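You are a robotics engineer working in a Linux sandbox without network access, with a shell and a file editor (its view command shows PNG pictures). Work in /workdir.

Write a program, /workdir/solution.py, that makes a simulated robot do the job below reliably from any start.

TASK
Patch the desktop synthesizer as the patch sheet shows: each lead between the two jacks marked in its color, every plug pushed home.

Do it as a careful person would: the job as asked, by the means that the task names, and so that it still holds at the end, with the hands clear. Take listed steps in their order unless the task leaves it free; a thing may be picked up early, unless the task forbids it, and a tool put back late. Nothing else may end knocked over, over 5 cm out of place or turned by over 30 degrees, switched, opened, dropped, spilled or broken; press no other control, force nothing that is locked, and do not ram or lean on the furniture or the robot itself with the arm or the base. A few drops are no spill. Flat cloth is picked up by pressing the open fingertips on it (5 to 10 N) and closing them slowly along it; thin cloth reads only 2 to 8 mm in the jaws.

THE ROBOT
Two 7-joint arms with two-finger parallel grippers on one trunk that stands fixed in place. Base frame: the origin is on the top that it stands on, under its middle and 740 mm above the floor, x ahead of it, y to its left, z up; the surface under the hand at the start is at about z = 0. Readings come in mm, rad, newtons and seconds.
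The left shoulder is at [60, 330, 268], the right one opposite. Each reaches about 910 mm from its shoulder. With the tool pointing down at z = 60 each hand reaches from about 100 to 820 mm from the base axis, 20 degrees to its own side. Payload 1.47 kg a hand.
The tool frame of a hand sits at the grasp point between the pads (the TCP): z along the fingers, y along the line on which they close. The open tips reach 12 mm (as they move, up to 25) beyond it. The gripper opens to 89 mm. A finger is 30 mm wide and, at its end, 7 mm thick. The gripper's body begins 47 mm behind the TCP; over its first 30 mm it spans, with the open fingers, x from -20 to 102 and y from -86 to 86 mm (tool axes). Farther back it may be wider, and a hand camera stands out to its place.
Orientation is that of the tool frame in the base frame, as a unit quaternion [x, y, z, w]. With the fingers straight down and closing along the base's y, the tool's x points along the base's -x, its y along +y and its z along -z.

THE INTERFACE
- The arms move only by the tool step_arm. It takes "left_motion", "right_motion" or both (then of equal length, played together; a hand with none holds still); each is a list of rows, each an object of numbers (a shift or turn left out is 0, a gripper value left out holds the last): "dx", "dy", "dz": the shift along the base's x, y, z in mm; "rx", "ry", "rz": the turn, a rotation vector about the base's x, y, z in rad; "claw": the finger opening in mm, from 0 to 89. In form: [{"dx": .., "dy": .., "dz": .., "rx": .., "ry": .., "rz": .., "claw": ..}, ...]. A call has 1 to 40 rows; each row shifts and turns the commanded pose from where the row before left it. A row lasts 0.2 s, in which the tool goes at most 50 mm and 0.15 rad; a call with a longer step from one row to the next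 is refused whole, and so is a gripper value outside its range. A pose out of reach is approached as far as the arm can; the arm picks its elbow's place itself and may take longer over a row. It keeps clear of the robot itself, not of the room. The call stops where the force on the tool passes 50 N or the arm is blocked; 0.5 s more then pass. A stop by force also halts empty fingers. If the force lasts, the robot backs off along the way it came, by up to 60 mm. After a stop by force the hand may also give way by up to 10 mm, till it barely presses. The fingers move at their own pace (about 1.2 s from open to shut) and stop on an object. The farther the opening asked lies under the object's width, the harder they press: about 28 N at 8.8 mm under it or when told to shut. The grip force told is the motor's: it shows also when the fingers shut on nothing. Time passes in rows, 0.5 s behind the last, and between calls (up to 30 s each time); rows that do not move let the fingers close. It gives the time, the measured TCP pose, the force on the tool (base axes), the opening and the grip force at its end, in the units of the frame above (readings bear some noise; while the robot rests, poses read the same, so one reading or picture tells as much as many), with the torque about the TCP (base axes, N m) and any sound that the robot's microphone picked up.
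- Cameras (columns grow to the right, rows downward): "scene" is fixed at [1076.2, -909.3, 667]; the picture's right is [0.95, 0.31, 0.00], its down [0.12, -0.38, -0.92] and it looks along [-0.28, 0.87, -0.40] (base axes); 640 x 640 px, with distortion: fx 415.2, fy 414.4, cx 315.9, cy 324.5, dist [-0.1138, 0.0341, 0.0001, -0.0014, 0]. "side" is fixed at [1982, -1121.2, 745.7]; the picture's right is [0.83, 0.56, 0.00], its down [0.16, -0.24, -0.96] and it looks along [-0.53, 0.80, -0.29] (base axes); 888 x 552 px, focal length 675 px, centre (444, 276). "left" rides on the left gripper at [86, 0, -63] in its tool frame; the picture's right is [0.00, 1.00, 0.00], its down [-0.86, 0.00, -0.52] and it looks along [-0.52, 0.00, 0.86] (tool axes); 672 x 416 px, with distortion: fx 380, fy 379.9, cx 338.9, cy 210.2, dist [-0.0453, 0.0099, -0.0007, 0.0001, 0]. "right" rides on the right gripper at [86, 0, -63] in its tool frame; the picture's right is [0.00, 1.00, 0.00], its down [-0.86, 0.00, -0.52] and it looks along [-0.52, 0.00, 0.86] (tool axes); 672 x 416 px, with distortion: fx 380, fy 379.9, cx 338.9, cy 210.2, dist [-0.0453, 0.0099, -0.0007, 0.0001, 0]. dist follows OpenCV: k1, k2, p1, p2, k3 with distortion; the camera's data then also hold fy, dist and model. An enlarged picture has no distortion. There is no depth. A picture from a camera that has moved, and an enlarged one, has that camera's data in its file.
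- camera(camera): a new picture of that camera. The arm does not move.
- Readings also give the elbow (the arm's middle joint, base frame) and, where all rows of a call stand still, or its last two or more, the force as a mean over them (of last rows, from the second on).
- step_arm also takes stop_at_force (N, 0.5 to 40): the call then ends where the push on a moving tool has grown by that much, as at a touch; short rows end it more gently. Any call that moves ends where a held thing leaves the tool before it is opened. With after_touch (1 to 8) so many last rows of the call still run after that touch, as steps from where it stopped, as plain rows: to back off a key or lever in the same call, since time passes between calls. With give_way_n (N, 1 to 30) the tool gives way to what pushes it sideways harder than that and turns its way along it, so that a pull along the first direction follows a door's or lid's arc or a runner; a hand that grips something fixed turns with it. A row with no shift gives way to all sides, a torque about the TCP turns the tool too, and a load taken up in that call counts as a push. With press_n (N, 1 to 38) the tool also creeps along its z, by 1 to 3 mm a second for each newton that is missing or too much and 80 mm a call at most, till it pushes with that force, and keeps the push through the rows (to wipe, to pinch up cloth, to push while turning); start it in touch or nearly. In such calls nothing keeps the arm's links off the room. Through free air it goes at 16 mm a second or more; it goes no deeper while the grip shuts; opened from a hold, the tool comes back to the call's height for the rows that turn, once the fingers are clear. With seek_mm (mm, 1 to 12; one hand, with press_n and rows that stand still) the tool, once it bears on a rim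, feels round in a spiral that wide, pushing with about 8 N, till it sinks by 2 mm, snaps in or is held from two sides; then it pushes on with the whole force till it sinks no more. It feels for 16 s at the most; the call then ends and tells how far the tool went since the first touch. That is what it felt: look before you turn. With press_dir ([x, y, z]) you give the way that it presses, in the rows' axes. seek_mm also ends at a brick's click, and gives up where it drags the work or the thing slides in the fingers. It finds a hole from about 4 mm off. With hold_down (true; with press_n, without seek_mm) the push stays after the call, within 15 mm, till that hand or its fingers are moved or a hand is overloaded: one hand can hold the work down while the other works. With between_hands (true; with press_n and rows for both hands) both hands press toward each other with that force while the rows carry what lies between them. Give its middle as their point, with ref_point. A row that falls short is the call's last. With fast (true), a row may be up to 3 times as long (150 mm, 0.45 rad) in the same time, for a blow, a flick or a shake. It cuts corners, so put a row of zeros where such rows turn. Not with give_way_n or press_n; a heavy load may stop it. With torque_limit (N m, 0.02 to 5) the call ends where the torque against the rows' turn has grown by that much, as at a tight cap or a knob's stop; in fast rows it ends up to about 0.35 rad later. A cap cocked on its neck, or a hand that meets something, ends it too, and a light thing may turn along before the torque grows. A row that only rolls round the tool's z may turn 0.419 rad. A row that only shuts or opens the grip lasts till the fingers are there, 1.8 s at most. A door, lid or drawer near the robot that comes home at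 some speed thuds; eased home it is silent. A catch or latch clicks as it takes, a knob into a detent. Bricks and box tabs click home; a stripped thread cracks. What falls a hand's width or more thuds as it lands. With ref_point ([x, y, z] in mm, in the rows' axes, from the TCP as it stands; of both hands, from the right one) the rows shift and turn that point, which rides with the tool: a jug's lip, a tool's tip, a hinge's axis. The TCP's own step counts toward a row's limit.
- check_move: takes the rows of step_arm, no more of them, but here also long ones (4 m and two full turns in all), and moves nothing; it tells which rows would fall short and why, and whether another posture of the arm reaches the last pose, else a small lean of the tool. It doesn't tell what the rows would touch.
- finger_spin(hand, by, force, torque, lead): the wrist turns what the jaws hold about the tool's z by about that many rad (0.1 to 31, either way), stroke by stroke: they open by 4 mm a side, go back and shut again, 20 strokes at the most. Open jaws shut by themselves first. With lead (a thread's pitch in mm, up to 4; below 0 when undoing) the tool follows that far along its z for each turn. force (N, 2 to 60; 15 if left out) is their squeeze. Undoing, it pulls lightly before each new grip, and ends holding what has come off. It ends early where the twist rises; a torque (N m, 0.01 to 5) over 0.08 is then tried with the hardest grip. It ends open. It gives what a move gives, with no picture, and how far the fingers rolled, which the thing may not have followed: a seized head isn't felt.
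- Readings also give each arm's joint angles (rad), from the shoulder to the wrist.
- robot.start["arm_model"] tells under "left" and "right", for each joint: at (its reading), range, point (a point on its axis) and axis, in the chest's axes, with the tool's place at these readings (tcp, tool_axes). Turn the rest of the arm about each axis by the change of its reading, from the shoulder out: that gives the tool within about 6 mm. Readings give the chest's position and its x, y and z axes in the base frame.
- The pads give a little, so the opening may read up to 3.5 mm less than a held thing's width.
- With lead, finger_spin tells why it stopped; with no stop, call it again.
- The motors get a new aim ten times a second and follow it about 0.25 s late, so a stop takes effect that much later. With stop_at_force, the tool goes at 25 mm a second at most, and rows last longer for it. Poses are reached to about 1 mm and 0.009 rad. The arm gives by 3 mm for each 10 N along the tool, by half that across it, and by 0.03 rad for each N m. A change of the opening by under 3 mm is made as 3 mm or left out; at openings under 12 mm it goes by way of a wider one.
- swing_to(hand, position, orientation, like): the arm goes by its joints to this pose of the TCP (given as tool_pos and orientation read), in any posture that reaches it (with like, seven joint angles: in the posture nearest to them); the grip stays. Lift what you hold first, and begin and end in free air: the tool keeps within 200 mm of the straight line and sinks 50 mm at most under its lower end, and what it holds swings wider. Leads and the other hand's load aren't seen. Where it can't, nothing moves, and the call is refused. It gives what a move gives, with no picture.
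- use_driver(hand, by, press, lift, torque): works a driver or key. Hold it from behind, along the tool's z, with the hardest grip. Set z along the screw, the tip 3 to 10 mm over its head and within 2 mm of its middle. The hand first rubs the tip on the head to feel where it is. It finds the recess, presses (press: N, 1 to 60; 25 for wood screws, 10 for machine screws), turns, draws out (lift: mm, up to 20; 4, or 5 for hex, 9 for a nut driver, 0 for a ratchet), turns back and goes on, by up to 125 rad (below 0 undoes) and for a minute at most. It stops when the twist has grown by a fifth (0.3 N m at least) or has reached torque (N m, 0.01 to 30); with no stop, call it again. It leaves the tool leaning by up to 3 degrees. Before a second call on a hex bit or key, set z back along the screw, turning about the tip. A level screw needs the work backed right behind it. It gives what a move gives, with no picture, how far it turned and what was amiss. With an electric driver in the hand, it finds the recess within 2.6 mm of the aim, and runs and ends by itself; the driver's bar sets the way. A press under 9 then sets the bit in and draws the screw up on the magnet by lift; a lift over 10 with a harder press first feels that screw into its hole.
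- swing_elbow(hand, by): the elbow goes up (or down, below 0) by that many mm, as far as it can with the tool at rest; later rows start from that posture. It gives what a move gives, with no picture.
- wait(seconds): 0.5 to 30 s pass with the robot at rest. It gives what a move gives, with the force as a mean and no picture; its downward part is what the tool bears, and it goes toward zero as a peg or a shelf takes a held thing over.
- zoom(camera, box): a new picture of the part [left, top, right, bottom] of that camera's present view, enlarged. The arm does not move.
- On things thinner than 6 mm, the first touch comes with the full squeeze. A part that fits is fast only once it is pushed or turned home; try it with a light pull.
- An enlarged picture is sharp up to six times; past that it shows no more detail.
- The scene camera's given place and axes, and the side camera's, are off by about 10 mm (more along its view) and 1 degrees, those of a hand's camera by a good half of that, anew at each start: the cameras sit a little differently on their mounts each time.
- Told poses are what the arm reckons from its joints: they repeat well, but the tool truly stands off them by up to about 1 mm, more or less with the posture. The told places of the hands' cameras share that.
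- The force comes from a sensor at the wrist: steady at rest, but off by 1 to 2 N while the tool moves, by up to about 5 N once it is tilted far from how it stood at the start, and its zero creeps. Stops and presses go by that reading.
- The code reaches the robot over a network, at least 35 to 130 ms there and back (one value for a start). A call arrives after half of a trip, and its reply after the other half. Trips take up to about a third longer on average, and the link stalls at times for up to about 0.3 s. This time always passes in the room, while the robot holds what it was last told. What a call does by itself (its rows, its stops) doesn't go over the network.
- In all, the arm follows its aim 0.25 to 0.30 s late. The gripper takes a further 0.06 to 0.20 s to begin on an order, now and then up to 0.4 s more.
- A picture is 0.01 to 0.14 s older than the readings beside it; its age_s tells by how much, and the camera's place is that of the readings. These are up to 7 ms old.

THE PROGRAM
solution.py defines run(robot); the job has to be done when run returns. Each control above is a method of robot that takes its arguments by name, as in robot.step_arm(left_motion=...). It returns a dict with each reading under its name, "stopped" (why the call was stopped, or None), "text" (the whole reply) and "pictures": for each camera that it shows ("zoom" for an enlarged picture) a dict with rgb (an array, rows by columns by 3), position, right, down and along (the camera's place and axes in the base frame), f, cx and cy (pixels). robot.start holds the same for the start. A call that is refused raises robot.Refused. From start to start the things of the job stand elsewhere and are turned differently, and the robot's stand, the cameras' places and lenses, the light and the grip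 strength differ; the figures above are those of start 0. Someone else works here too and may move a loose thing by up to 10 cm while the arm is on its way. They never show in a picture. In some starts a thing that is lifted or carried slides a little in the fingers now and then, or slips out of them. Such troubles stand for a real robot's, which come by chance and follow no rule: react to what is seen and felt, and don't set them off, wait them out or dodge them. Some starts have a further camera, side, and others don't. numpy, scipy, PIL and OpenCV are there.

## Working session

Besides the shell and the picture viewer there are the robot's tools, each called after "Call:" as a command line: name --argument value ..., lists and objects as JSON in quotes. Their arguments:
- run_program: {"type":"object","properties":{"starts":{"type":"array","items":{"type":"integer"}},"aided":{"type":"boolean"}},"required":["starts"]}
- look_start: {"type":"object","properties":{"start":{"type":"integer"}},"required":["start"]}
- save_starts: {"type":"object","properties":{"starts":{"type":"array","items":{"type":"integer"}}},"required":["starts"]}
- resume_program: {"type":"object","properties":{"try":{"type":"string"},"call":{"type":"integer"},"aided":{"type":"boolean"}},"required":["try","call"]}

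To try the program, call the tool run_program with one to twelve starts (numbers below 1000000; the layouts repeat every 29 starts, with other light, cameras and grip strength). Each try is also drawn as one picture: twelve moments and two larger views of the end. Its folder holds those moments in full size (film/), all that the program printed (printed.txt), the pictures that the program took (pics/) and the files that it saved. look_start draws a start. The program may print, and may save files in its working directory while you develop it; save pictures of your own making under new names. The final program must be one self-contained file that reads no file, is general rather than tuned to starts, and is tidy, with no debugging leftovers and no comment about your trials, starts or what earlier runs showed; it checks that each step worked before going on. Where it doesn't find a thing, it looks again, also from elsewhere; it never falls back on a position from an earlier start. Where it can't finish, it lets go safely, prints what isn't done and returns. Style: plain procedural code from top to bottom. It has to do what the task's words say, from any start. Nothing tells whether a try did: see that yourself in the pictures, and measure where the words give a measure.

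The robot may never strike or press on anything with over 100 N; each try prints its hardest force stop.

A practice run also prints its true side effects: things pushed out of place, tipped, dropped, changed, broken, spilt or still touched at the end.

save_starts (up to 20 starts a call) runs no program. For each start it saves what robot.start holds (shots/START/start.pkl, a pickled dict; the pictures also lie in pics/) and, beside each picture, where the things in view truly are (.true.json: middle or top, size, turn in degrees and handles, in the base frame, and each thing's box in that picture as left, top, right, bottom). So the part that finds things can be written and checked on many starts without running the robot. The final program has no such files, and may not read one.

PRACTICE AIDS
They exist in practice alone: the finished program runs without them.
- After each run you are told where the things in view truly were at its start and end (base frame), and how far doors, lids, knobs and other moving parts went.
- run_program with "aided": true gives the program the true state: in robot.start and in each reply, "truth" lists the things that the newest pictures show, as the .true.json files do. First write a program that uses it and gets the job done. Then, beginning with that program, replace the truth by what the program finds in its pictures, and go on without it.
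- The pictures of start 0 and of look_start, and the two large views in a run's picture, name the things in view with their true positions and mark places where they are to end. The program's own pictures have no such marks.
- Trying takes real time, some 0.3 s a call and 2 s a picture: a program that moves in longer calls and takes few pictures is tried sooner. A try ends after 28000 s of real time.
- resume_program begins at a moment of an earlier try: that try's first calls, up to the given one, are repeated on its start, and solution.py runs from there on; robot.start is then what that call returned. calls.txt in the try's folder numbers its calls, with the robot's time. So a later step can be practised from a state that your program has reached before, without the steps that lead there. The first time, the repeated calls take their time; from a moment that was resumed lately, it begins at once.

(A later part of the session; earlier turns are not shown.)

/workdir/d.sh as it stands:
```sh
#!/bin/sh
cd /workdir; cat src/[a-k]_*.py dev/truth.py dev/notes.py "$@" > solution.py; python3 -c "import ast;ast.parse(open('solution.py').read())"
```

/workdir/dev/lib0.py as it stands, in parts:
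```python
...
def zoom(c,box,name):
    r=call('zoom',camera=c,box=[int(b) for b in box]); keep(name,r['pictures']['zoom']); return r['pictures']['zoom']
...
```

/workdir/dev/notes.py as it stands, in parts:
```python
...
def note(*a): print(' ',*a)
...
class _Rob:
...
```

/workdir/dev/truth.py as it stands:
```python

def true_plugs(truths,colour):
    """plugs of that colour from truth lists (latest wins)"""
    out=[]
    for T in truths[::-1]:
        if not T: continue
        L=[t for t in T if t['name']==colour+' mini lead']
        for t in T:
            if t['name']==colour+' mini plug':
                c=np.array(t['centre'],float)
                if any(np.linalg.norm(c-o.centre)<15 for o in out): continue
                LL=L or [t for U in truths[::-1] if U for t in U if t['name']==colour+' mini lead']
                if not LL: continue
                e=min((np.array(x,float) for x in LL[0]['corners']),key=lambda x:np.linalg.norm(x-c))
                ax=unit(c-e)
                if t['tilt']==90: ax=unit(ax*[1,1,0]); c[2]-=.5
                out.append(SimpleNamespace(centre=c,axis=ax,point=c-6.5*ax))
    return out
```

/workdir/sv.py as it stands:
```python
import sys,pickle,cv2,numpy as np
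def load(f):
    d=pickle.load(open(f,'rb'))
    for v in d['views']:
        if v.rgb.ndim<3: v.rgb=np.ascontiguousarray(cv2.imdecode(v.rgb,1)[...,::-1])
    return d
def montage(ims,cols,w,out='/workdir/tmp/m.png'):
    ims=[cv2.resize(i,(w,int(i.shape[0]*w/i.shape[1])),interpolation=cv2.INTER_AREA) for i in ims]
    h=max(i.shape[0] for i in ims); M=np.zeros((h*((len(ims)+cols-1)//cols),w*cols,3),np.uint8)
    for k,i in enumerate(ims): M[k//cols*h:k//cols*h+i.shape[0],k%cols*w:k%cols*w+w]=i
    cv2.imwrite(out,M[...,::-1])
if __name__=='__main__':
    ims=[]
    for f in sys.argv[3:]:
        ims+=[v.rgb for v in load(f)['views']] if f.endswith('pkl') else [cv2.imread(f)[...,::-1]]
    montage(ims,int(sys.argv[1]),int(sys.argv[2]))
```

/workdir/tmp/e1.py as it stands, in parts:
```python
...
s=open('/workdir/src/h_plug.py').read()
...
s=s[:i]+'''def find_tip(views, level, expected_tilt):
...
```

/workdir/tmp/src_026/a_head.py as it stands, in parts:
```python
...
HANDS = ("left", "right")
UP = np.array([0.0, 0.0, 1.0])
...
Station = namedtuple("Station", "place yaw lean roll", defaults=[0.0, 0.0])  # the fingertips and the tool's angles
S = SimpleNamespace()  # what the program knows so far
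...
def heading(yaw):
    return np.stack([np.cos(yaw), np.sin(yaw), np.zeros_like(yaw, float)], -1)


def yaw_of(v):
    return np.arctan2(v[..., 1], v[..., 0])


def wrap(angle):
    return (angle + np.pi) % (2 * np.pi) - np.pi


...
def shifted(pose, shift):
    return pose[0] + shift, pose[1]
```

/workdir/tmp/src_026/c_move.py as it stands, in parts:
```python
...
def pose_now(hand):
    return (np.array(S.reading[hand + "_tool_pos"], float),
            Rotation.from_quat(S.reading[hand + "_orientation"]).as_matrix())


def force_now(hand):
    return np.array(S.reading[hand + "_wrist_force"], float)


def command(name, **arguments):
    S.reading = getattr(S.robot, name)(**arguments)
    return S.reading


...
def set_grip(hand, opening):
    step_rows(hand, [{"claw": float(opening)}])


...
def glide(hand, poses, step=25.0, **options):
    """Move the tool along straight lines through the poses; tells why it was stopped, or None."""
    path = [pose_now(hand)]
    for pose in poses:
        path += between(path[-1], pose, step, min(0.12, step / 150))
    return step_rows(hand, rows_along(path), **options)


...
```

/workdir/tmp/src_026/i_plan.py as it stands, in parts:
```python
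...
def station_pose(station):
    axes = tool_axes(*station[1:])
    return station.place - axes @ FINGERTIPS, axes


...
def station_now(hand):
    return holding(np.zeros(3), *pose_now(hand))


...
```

View /workdir/tmp/m.png

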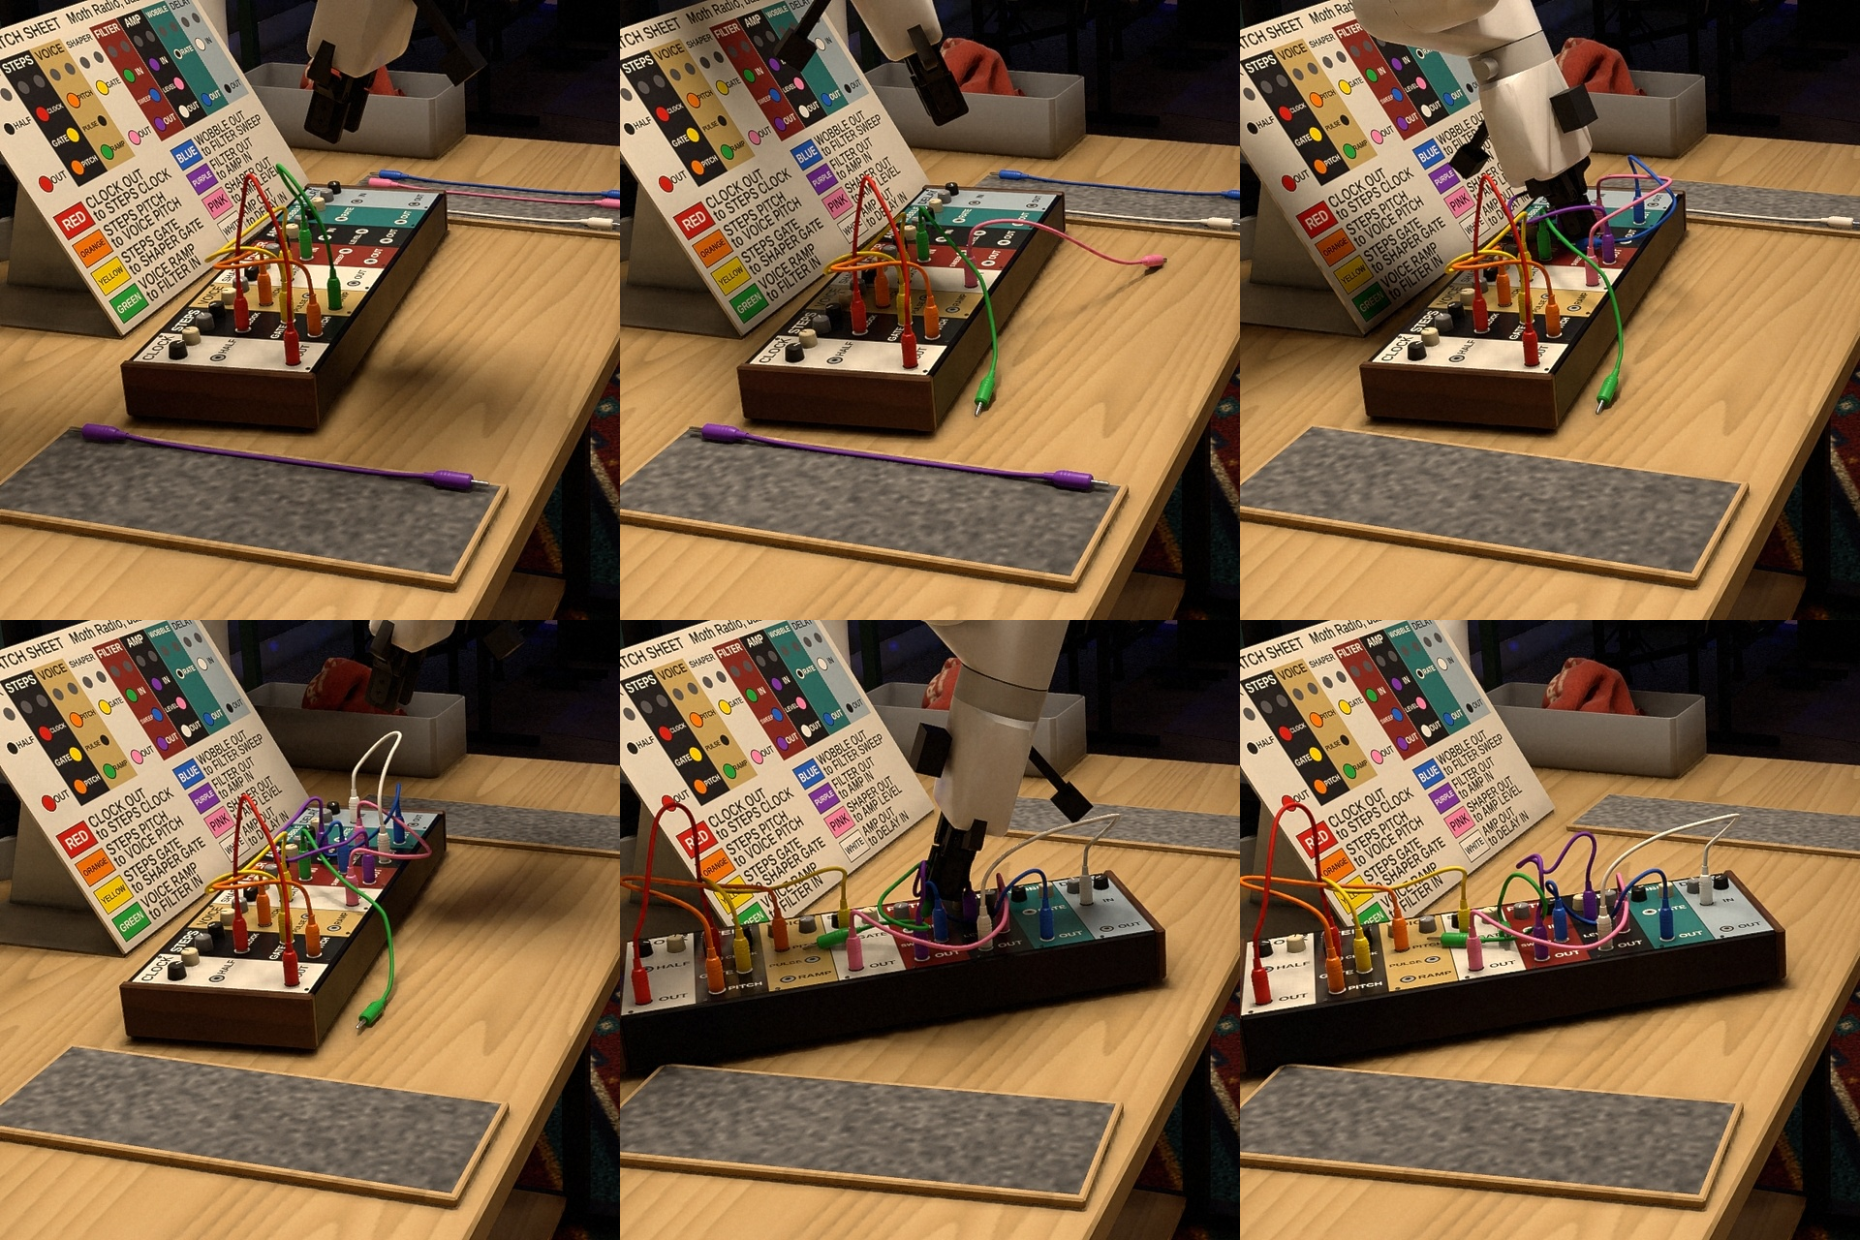

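```bash
cd /workdir && cat > dev/h1.py <<'E'

def snap(name,hand):
    p=pose_now(hand)[0]
    for cam in ('scene','side'):
        if cam not in S.cams: continue
        c=S.cams[cam]; d=(p+30*UP-c['position'])@np.c_[c['right'],c['down'],c['along']]; px=np.array([c['cx'],c['cy']])+c['f']*d[:2]/d[2]
        r=c['f']*170/d[2]; h,w=c['rgb'].shape[:2]
        lo,hi=np.clip(px-r,0,[w-60,h-60]),np.clip(px+r,60,[w,h])
        cv2.imwrite('%s_%s.jpg'%(name,cam),S.robot.zoom(camera=cam,box=[int(x) for x in(*lo,*hi)])['pictures']['zoom']['rgb'][...,::-1])
    cv2.imwrite('%s_hand.jpg'%name,S.robot.camera(camera=hand)['pictures'][hand]['rgb'][...,::-1])
def ft(tag,hand):
    a=heading(station_now(hand).yaw); A=np.c_[a,np.cross(UP,a),UP]
    note(tag,'at',(station_now(hand).place-S.p0)@A,'F',force_now(hand)@A,'T',1000*np.array(S.reading[hand+'_ft_torque'])@A,S.reading['stopped'] and S.reading['stopped'][:30])
def begin(robot):
    S.robot,S.reading=_Rob(robot),robot.start; S.cams={}; S.heard=[]
    for cam in('scene','side'):
        try: S.cams[cam]=robot.camera(camera=cam)['pictures'][cam]
        except Exception: pass
    command('wait',seconds=.5)
    hand=min(HANDS,key=lambda h:pose_now(h)[0][2]); S.p0=station_now(hand).place
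    return hand
def run(robot):
    hand=begin(robot); note(list(robot.start)); ft('start',hand); snap('a',hand)
    set_grip(hand,18); ft('open',hand)
    for k in range(14):
        st=glide(hand,[shifted(pose_now(hand),12*UP)],3,stop_at_force=3); ft('up',hand)
        if k in(2,5) or st: snap('b%d'%k,hand)
        if st or force_now(hand)[2]<-3: break
E
./d.sh dev/h1.py
```

```text
(no output)
```

Call:
resume_program --try "026_start31" --call 631

```text
start 31: the program ran to its end; ended at 859 s after 13 calls; force stops 0; side effects: skiff lead green is still touched; picture: runs/027_start31/film.png
truly, at the start (base frame, mm): red mini lead middle [507.0, -374.0, 11.0]; red mini plug middle [660.0, -372.0, 14.0], turned -92.0 degrees; red mini plug middle [353.0, -376.0, 14.0], turned 88.0 degrees; orange mini lead middle [508.0, -438.0, 11.0]; orange mini plug middle [661.0, -436.0, 14.0], turned -92.0 degrees; orange mini plug middle [354.0, -440.0, 14.0], turned 88.0 degrees; yellow mini lead middle [485.0, 234.0, 11.0]; yellow mini plug middle [638.0, 234.0, 14.0], turned -92.0 degrees; yellow mini plug middle [332.0, 234.0, 14.0], turned 88.0 degrees; green mini lead middle [507.0, -406.0, 11.0]; green mini plug middle [661.0, -404.0, 14.0], turned -92.0 degrees; green mini plug middle [354.0, -408.0, 14.0], turned 88.0 degrees; blue mini lead middle [485.0, 298.0, 11.0]; blue mini plug middle [638.0, 298.0, 14.0], turned -92.0 degrees; blue mini plug middle [332.0, 298.0, 14.0], turned 88.0 degrees; purple mini lead middle [506.0, -342.0, 11.0]
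truly, at the end (base frame, mm): red mini lead middle [451.0, -232.0, 144.0]; red mini plug middle [418.0, -215.0, 58.0], turned -61.0 degrees; red mini plug middle [488.0, -261.0, 57.0], turned 82.0 degrees; orange mini lead middle [442.0, -222.0, 118.0]; orange mini plug middle [412.0, -161.0, 57.0], turned -65.0 degrees; orange mini plug middle [481.0, -208.0, 57.0], turned -180.0 degrees; yellow mini lead middle [409.0, -171.0, 107.0]; yellow mini plug middle [447.0, -189.0, 57.0], turned -122.0 degrees; yellow mini plug middle [405.0, -107.0, 57.0], turned 75.0 degrees; green mini lead middle [422.0, -124.0, 133.0]; green mini plug middle [399.0, -54.0, 57.0], turned -65.0 degrees; green mini plug middle [475.0, -154.0, 57.0], turned 178.0 degrees; blue mini lead middle [485.0, 298.0, 11.0]; blue mini plug middle [639.0, 298.0, 14.0], turned -92.0 degrees; blue mini plug middle [331.0, 298.0, 14.0], turned 88.0 degrees; purple mini lead middle [506.0, -342.0, 11.0]
```

```bash
cd /workdir; cat runs/027_start31/log.txt | cut -c1-200; ls runs/027_start31; R=runs/027_start31; python3 sv.py 3 620 $R/a_*.jpg $R/b*.jpg
```

```text
 852.6   ['stopped', 'text', 'time_s', 'left_tool_pos', 'left_orientation', 'left_wrist_force', 'left_ft_torque', 'left_grip_width', 'left_grip_force', 'left_joint angles', 'left_elbow', 'right_tool_p
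 852.6   start at [0. 0. 0.] F [-1.1  4.7  3.4] T [ 24.6 168.2 -30. ] None
 854.2   open at [ 0.2 -0.   0.1] F [0.1 0.8 0.4] T [-110.2   19.1   30. ] None
 855.6   up at [-0.5 -2.9  9. ] F [-0.1  0.4 -0.4] T [-84.3  37.3  10. ] None
 857.0   up at [-0.9 -3.1 20.5] F [-0.4  0.6 -0.7] T [-100.4   49.2   20. ] None
 858.6   up at [-1.1 -2.8 28.9] F [-0.6  0.4 -1.4] T [-104.7   77.1   20. ] stopped in row 4 (left hand): 
a_hand.jpg
a_scene.jpg
a_side.jpg
b2_hand.jpg
b2_scene.jpg
b2_side.jpg
calls.txt
film
film.png
log.txt
pics
printed.txt
solution.py
views
```

View /workdir/tmp/m.png

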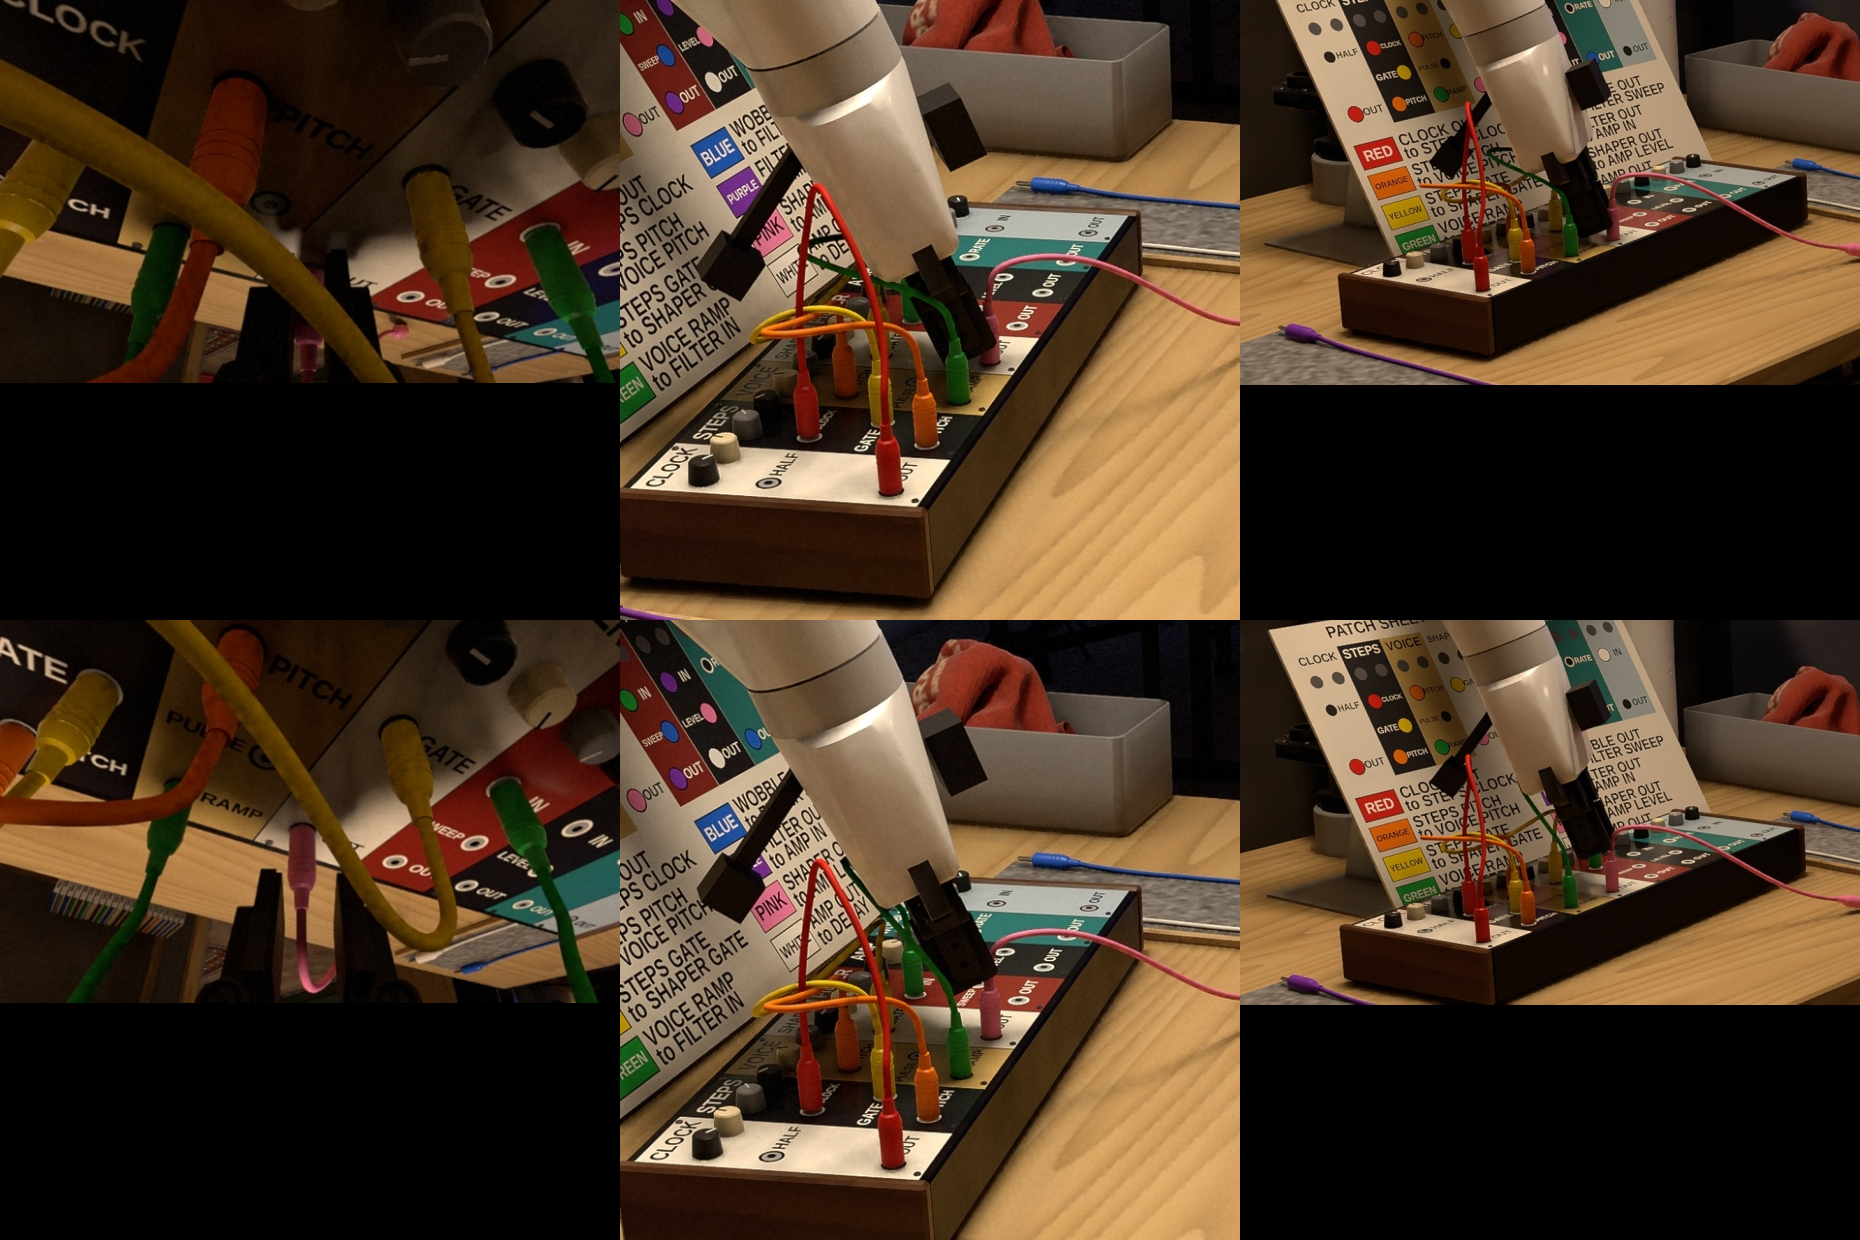

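```bash
cd /workdir && python3 -c "
import cv2,numpy as np
def c(f,x0,y0,x1,y1):
    i=cv2.imread('runs/027_start31/'+f);h,w=i.shape[:2];i=cv2.resize(i[int(y0*h):int(y1*h),int(x0*w):int(x1*w)],(640,640),interpolation=cv2.INTER_CUBIC);return (255*(i/255.)**.6).astype(np.uint8)
cv2.imwrite('tmp/m.png',np.vstack([np.hstack([c('a_scene.jpg',.1,.15,.62,.67),c('b2_scene.jpg',.1,.15,.62,.67)]),np.hstack([c('a_side.jpg',.28,.18,.6,.7),c('b2_side.jpg',.28,.18,.6,.7)])]))"
```

```text
(no output)
```

View /workdir/tmp/m.png

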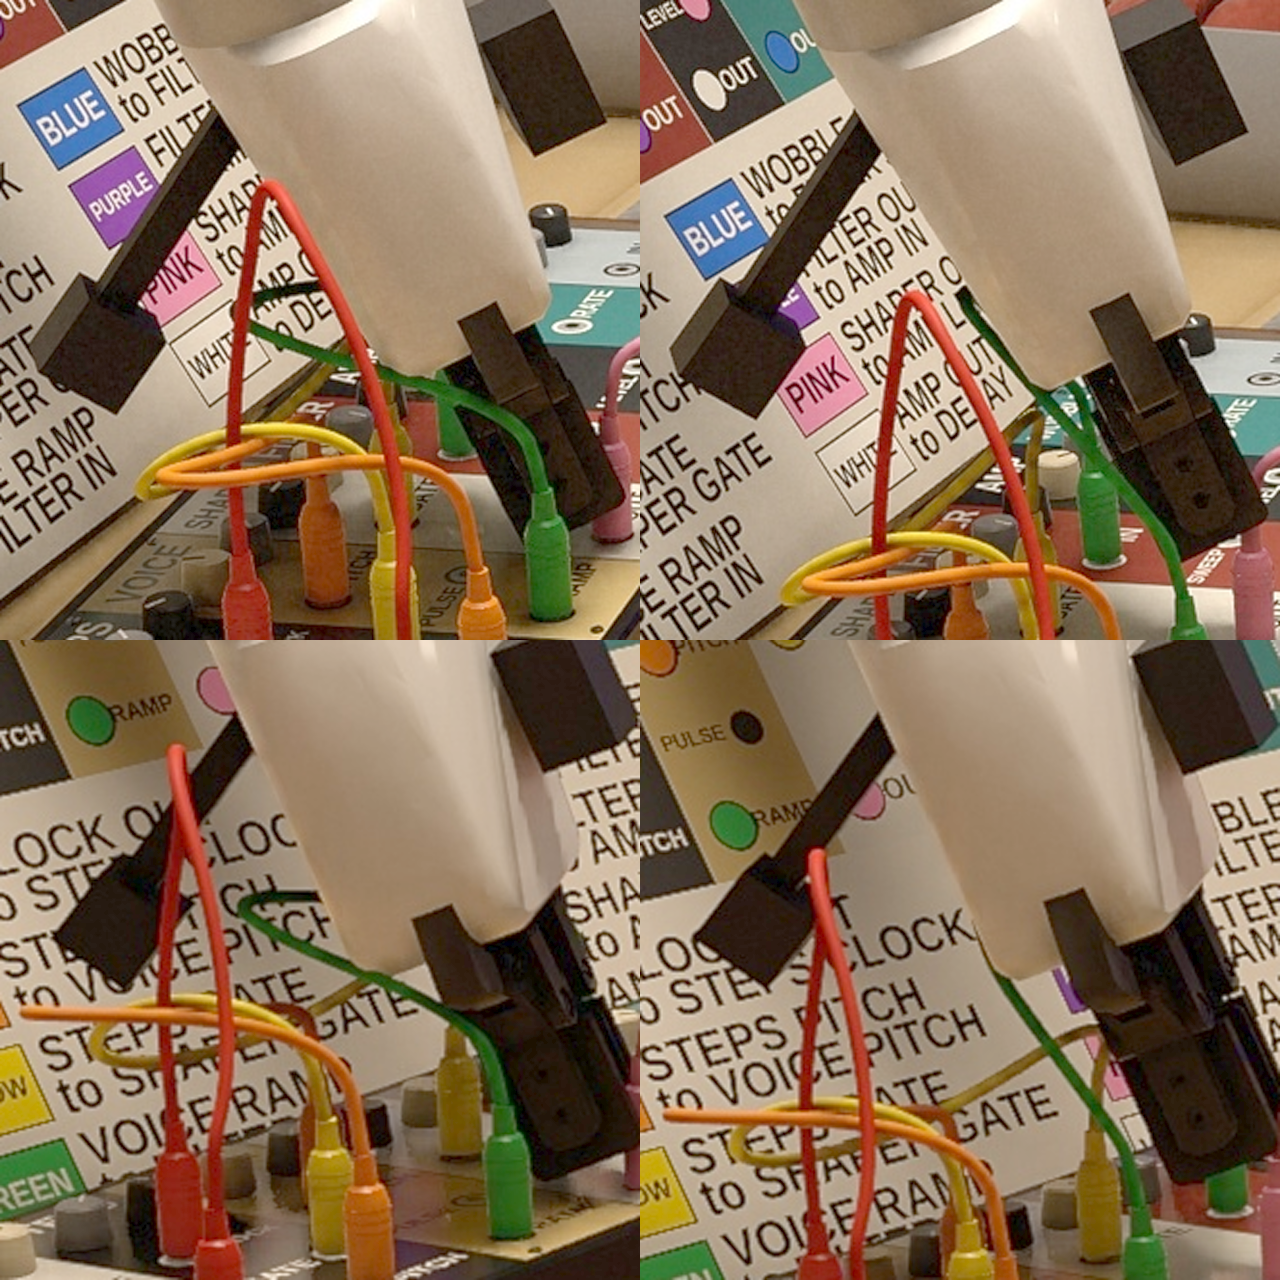

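```bash
cd /workdir && cat > dev/h2.py <<'E'

def run(robot):
    hand=begin(robot); a=heading(station_now(hand).yaw)
    set_grip(hand,18)
    for k in range(6):
        st=glide(hand,[shifted(pose_now(hand),(215-station_now(hand).place[2])*UP)],4,stop_at_force=3); ft('up',hand)
        if not st: break
        glide(hand,[shifted(pose_now(hand),-8*UP)],4)
        st=glide(hand,[shifted(pose_now(hand),-30*a)],4,stop_at_force=3); ft('back',hand); snap('c%d'%k,hand)
    p,R=pose_now(hand); st=station_now(hand)
    c=S.cams['scene']['position']; y=yaw_of(np.array(c)-p)
    glide(hand,[station_pose(Station(st.place+30*UP,st.yaw+f*wrap(y-st.yaw),0.2*f)) for f in(.25,.5,.75,1)]); 
    p=pose_now(hand)[0]+50*UP; c=S.cams['scene']; d=(p-c['position'])@np.c_[c['right'],c['down'],c['along']]; px=np.array([c['cx'],c['cy']])+c['f']*d[:2]/d[2]
    cv2.imwrite('d.jpg',S.robot.zoom(camera='scene',box=[int(x) for x in(*(px-55),*(px+55))])['pictures']['zoom']['rgb'][...,::-1])
E
./d.sh dev/h1.py dev/h2.py
```

```text
(no output)
```

Call:
resume_program --try "026_start31" --call 631

```text
start 31: the program ran to its end; ended at 872 s after 13 calls; force stops 0; side effects: none; picture: runs/028_start31/film.png
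truly, at the start (base frame, mm): red mini lead middle [507.0, -374.0, 11.0]; red mini plug middle [660.0, -372.0, 14.0], turned -92.0 degrees; red mini plug middle [353.0, -376.0, 14.0], turned 88.0 degrees; orange mini lead middle [508.0, -438.0, 11.0]; orange mini plug middle [661.0, -436.0, 14.0], turned -92.0 degrees; orange mini plug middle [354.0, -440.0, 14.0], turned 88.0 degrees; yellow mini lead middle [485.0, 234.0, 11.0]; yellow mini plug middle [638.0, 234.0, 14.0], turned -92.0 degrees; yellow mini plug middle [332.0, 234.0, 14.0], turned 88.0 degrees; green mini lead middle [507.0, -406.0, 11.0]; green mini plug middle [661.0, -404.0, 14.0], turned -92.0 degrees; green mini plug middle [354.0, -408.0, 14.0], turned 88.0 degrees; blue mini lead middle [485.0, 298.0, 11.0]; blue mini plug middle [638.0, 298.0, 14.0], turned -92.0 degrees; blue mini plug middle [332.0, 298.0, 14.0], turned 88.0 degrees; purple mini lead middle [506.0, -342.0, 11.0]
truly, at the end (base frame, mm): red mini lead middle [451.0, -232.0, 144.0]; red mini plug middle [418.0, -215.0, 58.0], turned -61.0 degrees; red mini plug middle [488.0, -261.0, 57.0], turned 82.0 degrees; orange mini lead middle [442.0, -222.0, 118.0]; orange mini plug middle [412.0, -161.0, 57.0], turned -65.0 degrees; orange mini plug middle [481.0, -208.0, 57.0], turned -180.0 degrees; yellow mini lead middle [409.0, -171.0, 106.0]; yellow mini plug middle [447.0, -189.0, 57.0], turned -122.0 degrees; yellow mini plug middle [405.0, -107.0, 57.0], turned 75.0 degrees; green mini lead middle [425.0, -126.0, 133.0]; green mini plug middle [399.0, -54.0, 57.0], turned -65.0 degrees; green mini plug middle [475.0, -154.0, 57.0], turned 178.0 degrees; blue mini lead middle [485.0, 298.0, 11.0]; blue mini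 plug middle [639.0, 298.0, 14.0], turned -92.0 degrees; blue mini plug middle [331.0, 298.0, 14.0], turned 88.0 degrees; purple mini lead middle [506.0, -342.0, 11.0]
```

```bash
cd /workdir; R=$(ls -d runs/* | tail -1); cat $R/log.txt | cut -c1-150;  python3 sv.py 3 620 $R/c*_scene.jpg $R/d.jpg
```

```text
 857.0   up at [-0.6 -2.9 27.6] F [-0.1  0.5 -0.6] T [-94.5  57.2  20. ] stopped in row 10 (left hand):
 860.2   back at [-29.9  -2.8  19.3] F [ 0.4  0.6 -0.2] T [-80.5  59.3  20. ] None
 868.0   up at [-29.7  -3.1 156.3] F [ 0.2  0.6 -0.3] T [-94.5  57.2  30. ] None
```

View /workdir/tmp/m.png

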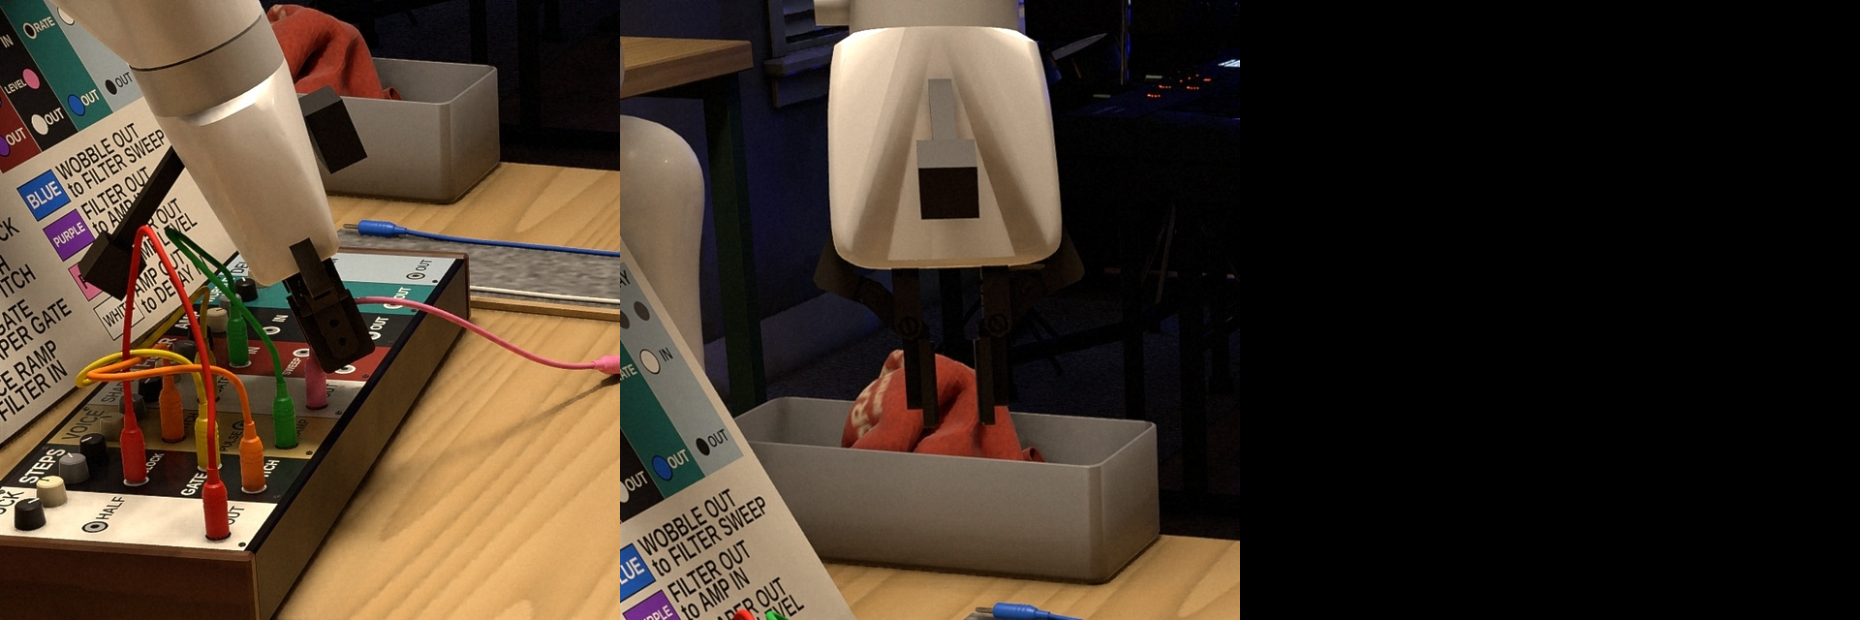

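```bash
cd /workdir && cat tmp/common.py tmp/t9.py tmp/d3.py tmp/ed.py; ls runs/026_start31/views | tail -22 | tr '\n' ' '; ls runs/026_start30/views | tr '\n' ' '; awk '$1>=826 && $1<=1200' runs/026_start30/log.txt | grep -E "found|seen|plan|lead:" | cut -c1-140;  awk '$1>=2250' runs/026_start30/log.txt | grep -E "found|seen" | head -3
```

```text
import sys; sys.path.insert(0,'/workdir')
import pickle,time,glob,os,json,numpy as np,cv2
import solution as m
from sv import load,montage
from types import SimpleNamespace as NS
np.set_printoptions(precision=1,suppress=True,linewidth=170)
S=m.S
def restore(f):
    d=load(f)
    S.synth,S.sheet,S.mount,S.seated,S.lens,S.lying,S.patch,S.reading=[d[k] for k in('synth','sheet','mount','seated','lens','lying','patch','reading')]
    S.table=d['table']
    S.colour_table={h:{c:t.astype(np.float32) for c,t in T.items()} for h,T in pickle.load(open(os.path.dirname(f)+'/tables.pkl','rb')).items()}
    return d
import sys,os; sys.path.insert(0,'/workdir')
import pickle,time,glob,numpy as np,cv2,json
import solution as m
from types import SimpleNamespace as NS
np.set_printoptions(precision=1,suppress=True,linewidth=170)
S=m.S
exec('\n'.join(l for l in open('/workdir/dev/notes.py').read().split('def note_held')[0].split('def describe')[1:]).join(['def describe','']),m.__dict__)
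L=pickle.load(open('/workdir/tmp/layouts.pkl','rb'))
def setup(s):
    d=L[s]
    m.get_ready(NS(start=pickle.load(open(f'/workdir/shots/{s}/start.pkl','rb'))))
    S.synth,S.sheet,S.patch=d['synth'],d['sheet'],d['patch']; S.free_height=190; S.lying=d['lying']
    for c,p in S.lying.items():
        if len(p)==1: p.append(NS(point=p[0].point-294*p[0].axis,axis=-p[0].axis))
    def lane(c,a,b,w):
        A,B=S.lying[a],S.lying[b]
        S.lying[c]=[NS(point=p.point+w*(min(B,key=lambda o:np.linalg.norm(o.point-p.point)).point-p.point),axis=p.axis) for p in A]
    lane('pink','yellow','blue',.5); lane('white','yellow','blue',-.5); lane('purple','red','green',-1)
    pts=[p.point[:2] for P in S.lying.values() for p in P]+[m.foot_of(h)[:2] for h in m.HANDS]
    pts+=list(m.to_base(S.synth,[[u,v,0] for u,v in((-225,-200),(225,-200),(-360,220),(360,220))])[:,:2]); S.table=cv2.convexHull(np.array(pts,np.float32))
    S.laid_at={c:[] for c in S.patch}
    S.reading=dict(S.reading)
    for h in m.HANDS: S.reading[h+'_joint angles']=m.PARKED
def play(N=8):
    for c in m.lead_order()[:N]:
        for k in range(4):
            if not m.loose_count(c): break
            t=time.time(); p=m.choose_plan(c,S.lying[c])
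            print(c[:3] if k==0 else '|',p and m.describe(p).replace('array','').replace('  ',' '),'%.0fs'%(time.time()-t),end='\n' if p is None or k==3 or p.jack is not None and m.loose_count(c)==1 else ' ')
            if p is None: break
            S.reading[p.taking.hand+'_joint angles']=p.posture; S.reading[m.other_hand(p.taking.hand)+'_joint angles']=m.PARKED
            if p.jack is None: S.lying[c]=p.laid; S.laid_at[c].append(p.laid[0].point); continue
            S.seated[p.jack]=c
            S.lying[c]=p.laid
        for j in S.patch[c]: S.seated[j]=c
        S.lying[c]=[]
if __name__=='__main__':
  for s in map(int,sys.argv[1:]):
    setup(s); print('start',s,'feet',np.array([m.to_frame(S.synth,m.foot_of(h)) for h in m.HANDS])[:,:2].ravel().round())
    play(int(os.environ.get('N',8)))
exec(open('/workdir/tmp/t9.py').read().split("if __name__")[0])
exec(open('/workdir/dev/x2.py').read().split('def _run')[0],m.__dict__)
def why(t,way):
    arm=S.arms[t.hand]; q=t.tracks[1]
    for i,st in enumerate(way):
        q2,ok=m.solve_joints(arm,q,m.station_pose(st),5); lm=m.limit_margin(arm,q2); cl=m.clearance(arm,q2,m.PARKED)
        good=ok&(lm>.14)&(cl>0)
        if not good.any():
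            k=np.argmax(ok*1+(lm>.14)+np.clip(cl,-50,0)/100); x=q2[k]
            g=m.gaps(arm,x); c=m.sphere_centres(arm,x)[0]; r=m.room_at(c)-arm.padded
            r[~arm.moving]=999
            jl=np.minimum(x-arm.limits[:,0],arm.limits[:,1]-x).argmin()
            return 'at %d/%d %s y%d: '%(i,len(way),m.to_frame(S.synth,st.place).round().astype(int),np.degrees(m.wrap(st.yaw-S.synth.yaw)))+('unreached ' if not ok[k] else '')+('limit q%d '%jl if lm[k]<=.14 else '')+('clear %d oth %d(%d-%d) own %d(%d-%d) room %d(%d)'%(cl[k],g[0][0],g[0][2],g[0][3],g[1][0],g[1][1],g[1][3],r.min(),r.argmin()) if cl[k]<=0 else '')
        q=q2[good]
    return 'ok'
def explain(c,plugs,n=10,rolls=(0,)):
    opts=m.takings([g for p in plugs for g in m.seating_grips(p,rolls)],None); hang=m.seated_jack(c) is None; seen=set(); A=m.arch_points()
    print(c,'takings',[(t.hand[0],round(np.degrees(t.tilt))) for t in opts])
    for hope,cost,t,j,far,yaw in m.seating_choices(c,opts):
        key=(t.hand,j,id(far) if hang else yaw)
        if key in seen: continue
        seen.add(key); st=m.seating_stations(j,yaw); legs=m.seating_legs(t,st[0],far,hang,A)
        print(' %.1f %s j%d yaw %d far %s'%(hope,t.hand[0],j,np.degrees(m.wrap(yaw-S.synth.yaw)),m.to_frame(S.synth,far.point).round().astype(int)),'hang blocked' if legs is None else why(t,sum(legs,[])+m.way_through(t.hand,st+[m.raised(st[-1],215)])))
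        if len(seen)>=n: break
def P(u,v,yaw,dip=0,z=-41): return m.lying_plug(m.to_base(S.synth,[u,v,z]),S.synth.yaw+np.radians(yaw),np.radians(dip))
exec(sys.argv[1])
def sub(f,a,b,n=1):
    s=open('/workdir/src/'+f).read(); assert a in s,(f,a); open('/workdir/src/'+f,'w').write(s.replace(a,b,n))
def cut(f,a,b,new):
    s=open('/workdir/src/'+f).read(); i=s.index(a); j=s.index(b,i) if b else len(s); open('/workdir/src/'+f,'w').write(s[:i]+new+s[j:])
2340_search.pkl 2355_search.pkl 2371_search.pkl 2385_search.pkl 2401_search.pkl 2418_search.pkl 2432_search.pkl 2447_search.pkl 2469_search.pkl 2484_search.pkl 2499_search.pkl 2515_search.pkl 2526_search.pkl 2543_search.pkl 2560_search.pkl 2573_search.pkl 2589_search.pkl 2617_check.pkl 2640_check.pkl 2662_check.pkl 2685_check.pkl tables.pkl 0137_search.pkl 0164_search.pkl 0195_plug.pkl 0239_search.pkl 0254_search.pkl 0276_plug.pkl 0327_plug.pkl 0362_tip.pkl 0410_plug.pkl 0442_plug.pkl 0463_tip.pkl 0502_plug.pkl 0540_tip.pkl 0600_plug.pkl 0636_tip.pkl 0717_search.pkl 0741_plug.pkl 0798_plug.pkl 0826_search.pkl 0851_search.pkl 0867_search.pkl 0889_search.pkl 0913_search.pkl 0929_search.pkl 0949_search.pkl 0973_search.pkl 0987_search.pkl 1011_search.pkl 1041_search.pkl 1064_search.pkl 1135_tip.pkl 1175_plug.pkl 1194_search.pkl 1216_plug.pkl 1249_tip.pkl 1287_plug.pkl 1306_tip.pkl 1366_plug.pkl 1384_plug.pkl 1428_tip.pkl 1474_plug.pkl 1509_tip.pkl 1564_plug.pkl 1610_search.pkl 1623_search.pkl 1635_plug.pkl 1684_tip.pkl 1721_plug.pkl 1746_tip.pkl 1800_plug.pkl 1823_plug.pkl 1873_tip.pkl 1911_plug.pkl 1916_plug.pkl 1938_tip.pkl 1984_plug.pkl 2026_tip.pkl 2066_plug.pkl 2089_tip.pkl 2131_plug.pkl 2163_tip.pkl 2200_plug.pkl 2223_tip.pkl 2268_check.pkl 2295_check.pkl 2310_search.pkl 2329_search.pkl 2347_search.pkl 2380_search.pkl 2398_search.pkl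 2426_search.pkl 2445_search.pkl 2478_check.pkl 2506_check.pkl 2521_search.pkl 2540_search.pkl 2558_search.pkl 2588_search.pkl 2607_search.pkl tables.pkl  987.6 The blue lead: no way to take a plug of the blue lead
1084.6 The blue lead: no free way for the right arm
1155.6   plan blue l j11 0.6 t55 r0 yaw -140 H 135 
1175.2 The blue lead: the blue plug is not where it was
1194.1   found blue 0.71 [  96.4 -121.6  -49.4] [-0.  -0.9 -0.4]
1194.1 The blue lead: no way to take a plug of the blue lead
2310.6   found blue 0.69 [  96.4 -118.4  -47.8] [-0.2 -1.   0. ]
2329.8   found blue 0.71 [  98.8 -118.2  -58.5] [ 0.  -0.6 -0.8]
2347.7   found blue 0.66 [  96.3 -119.8  -47.6] [-0.2 -1.  -0.3]
```

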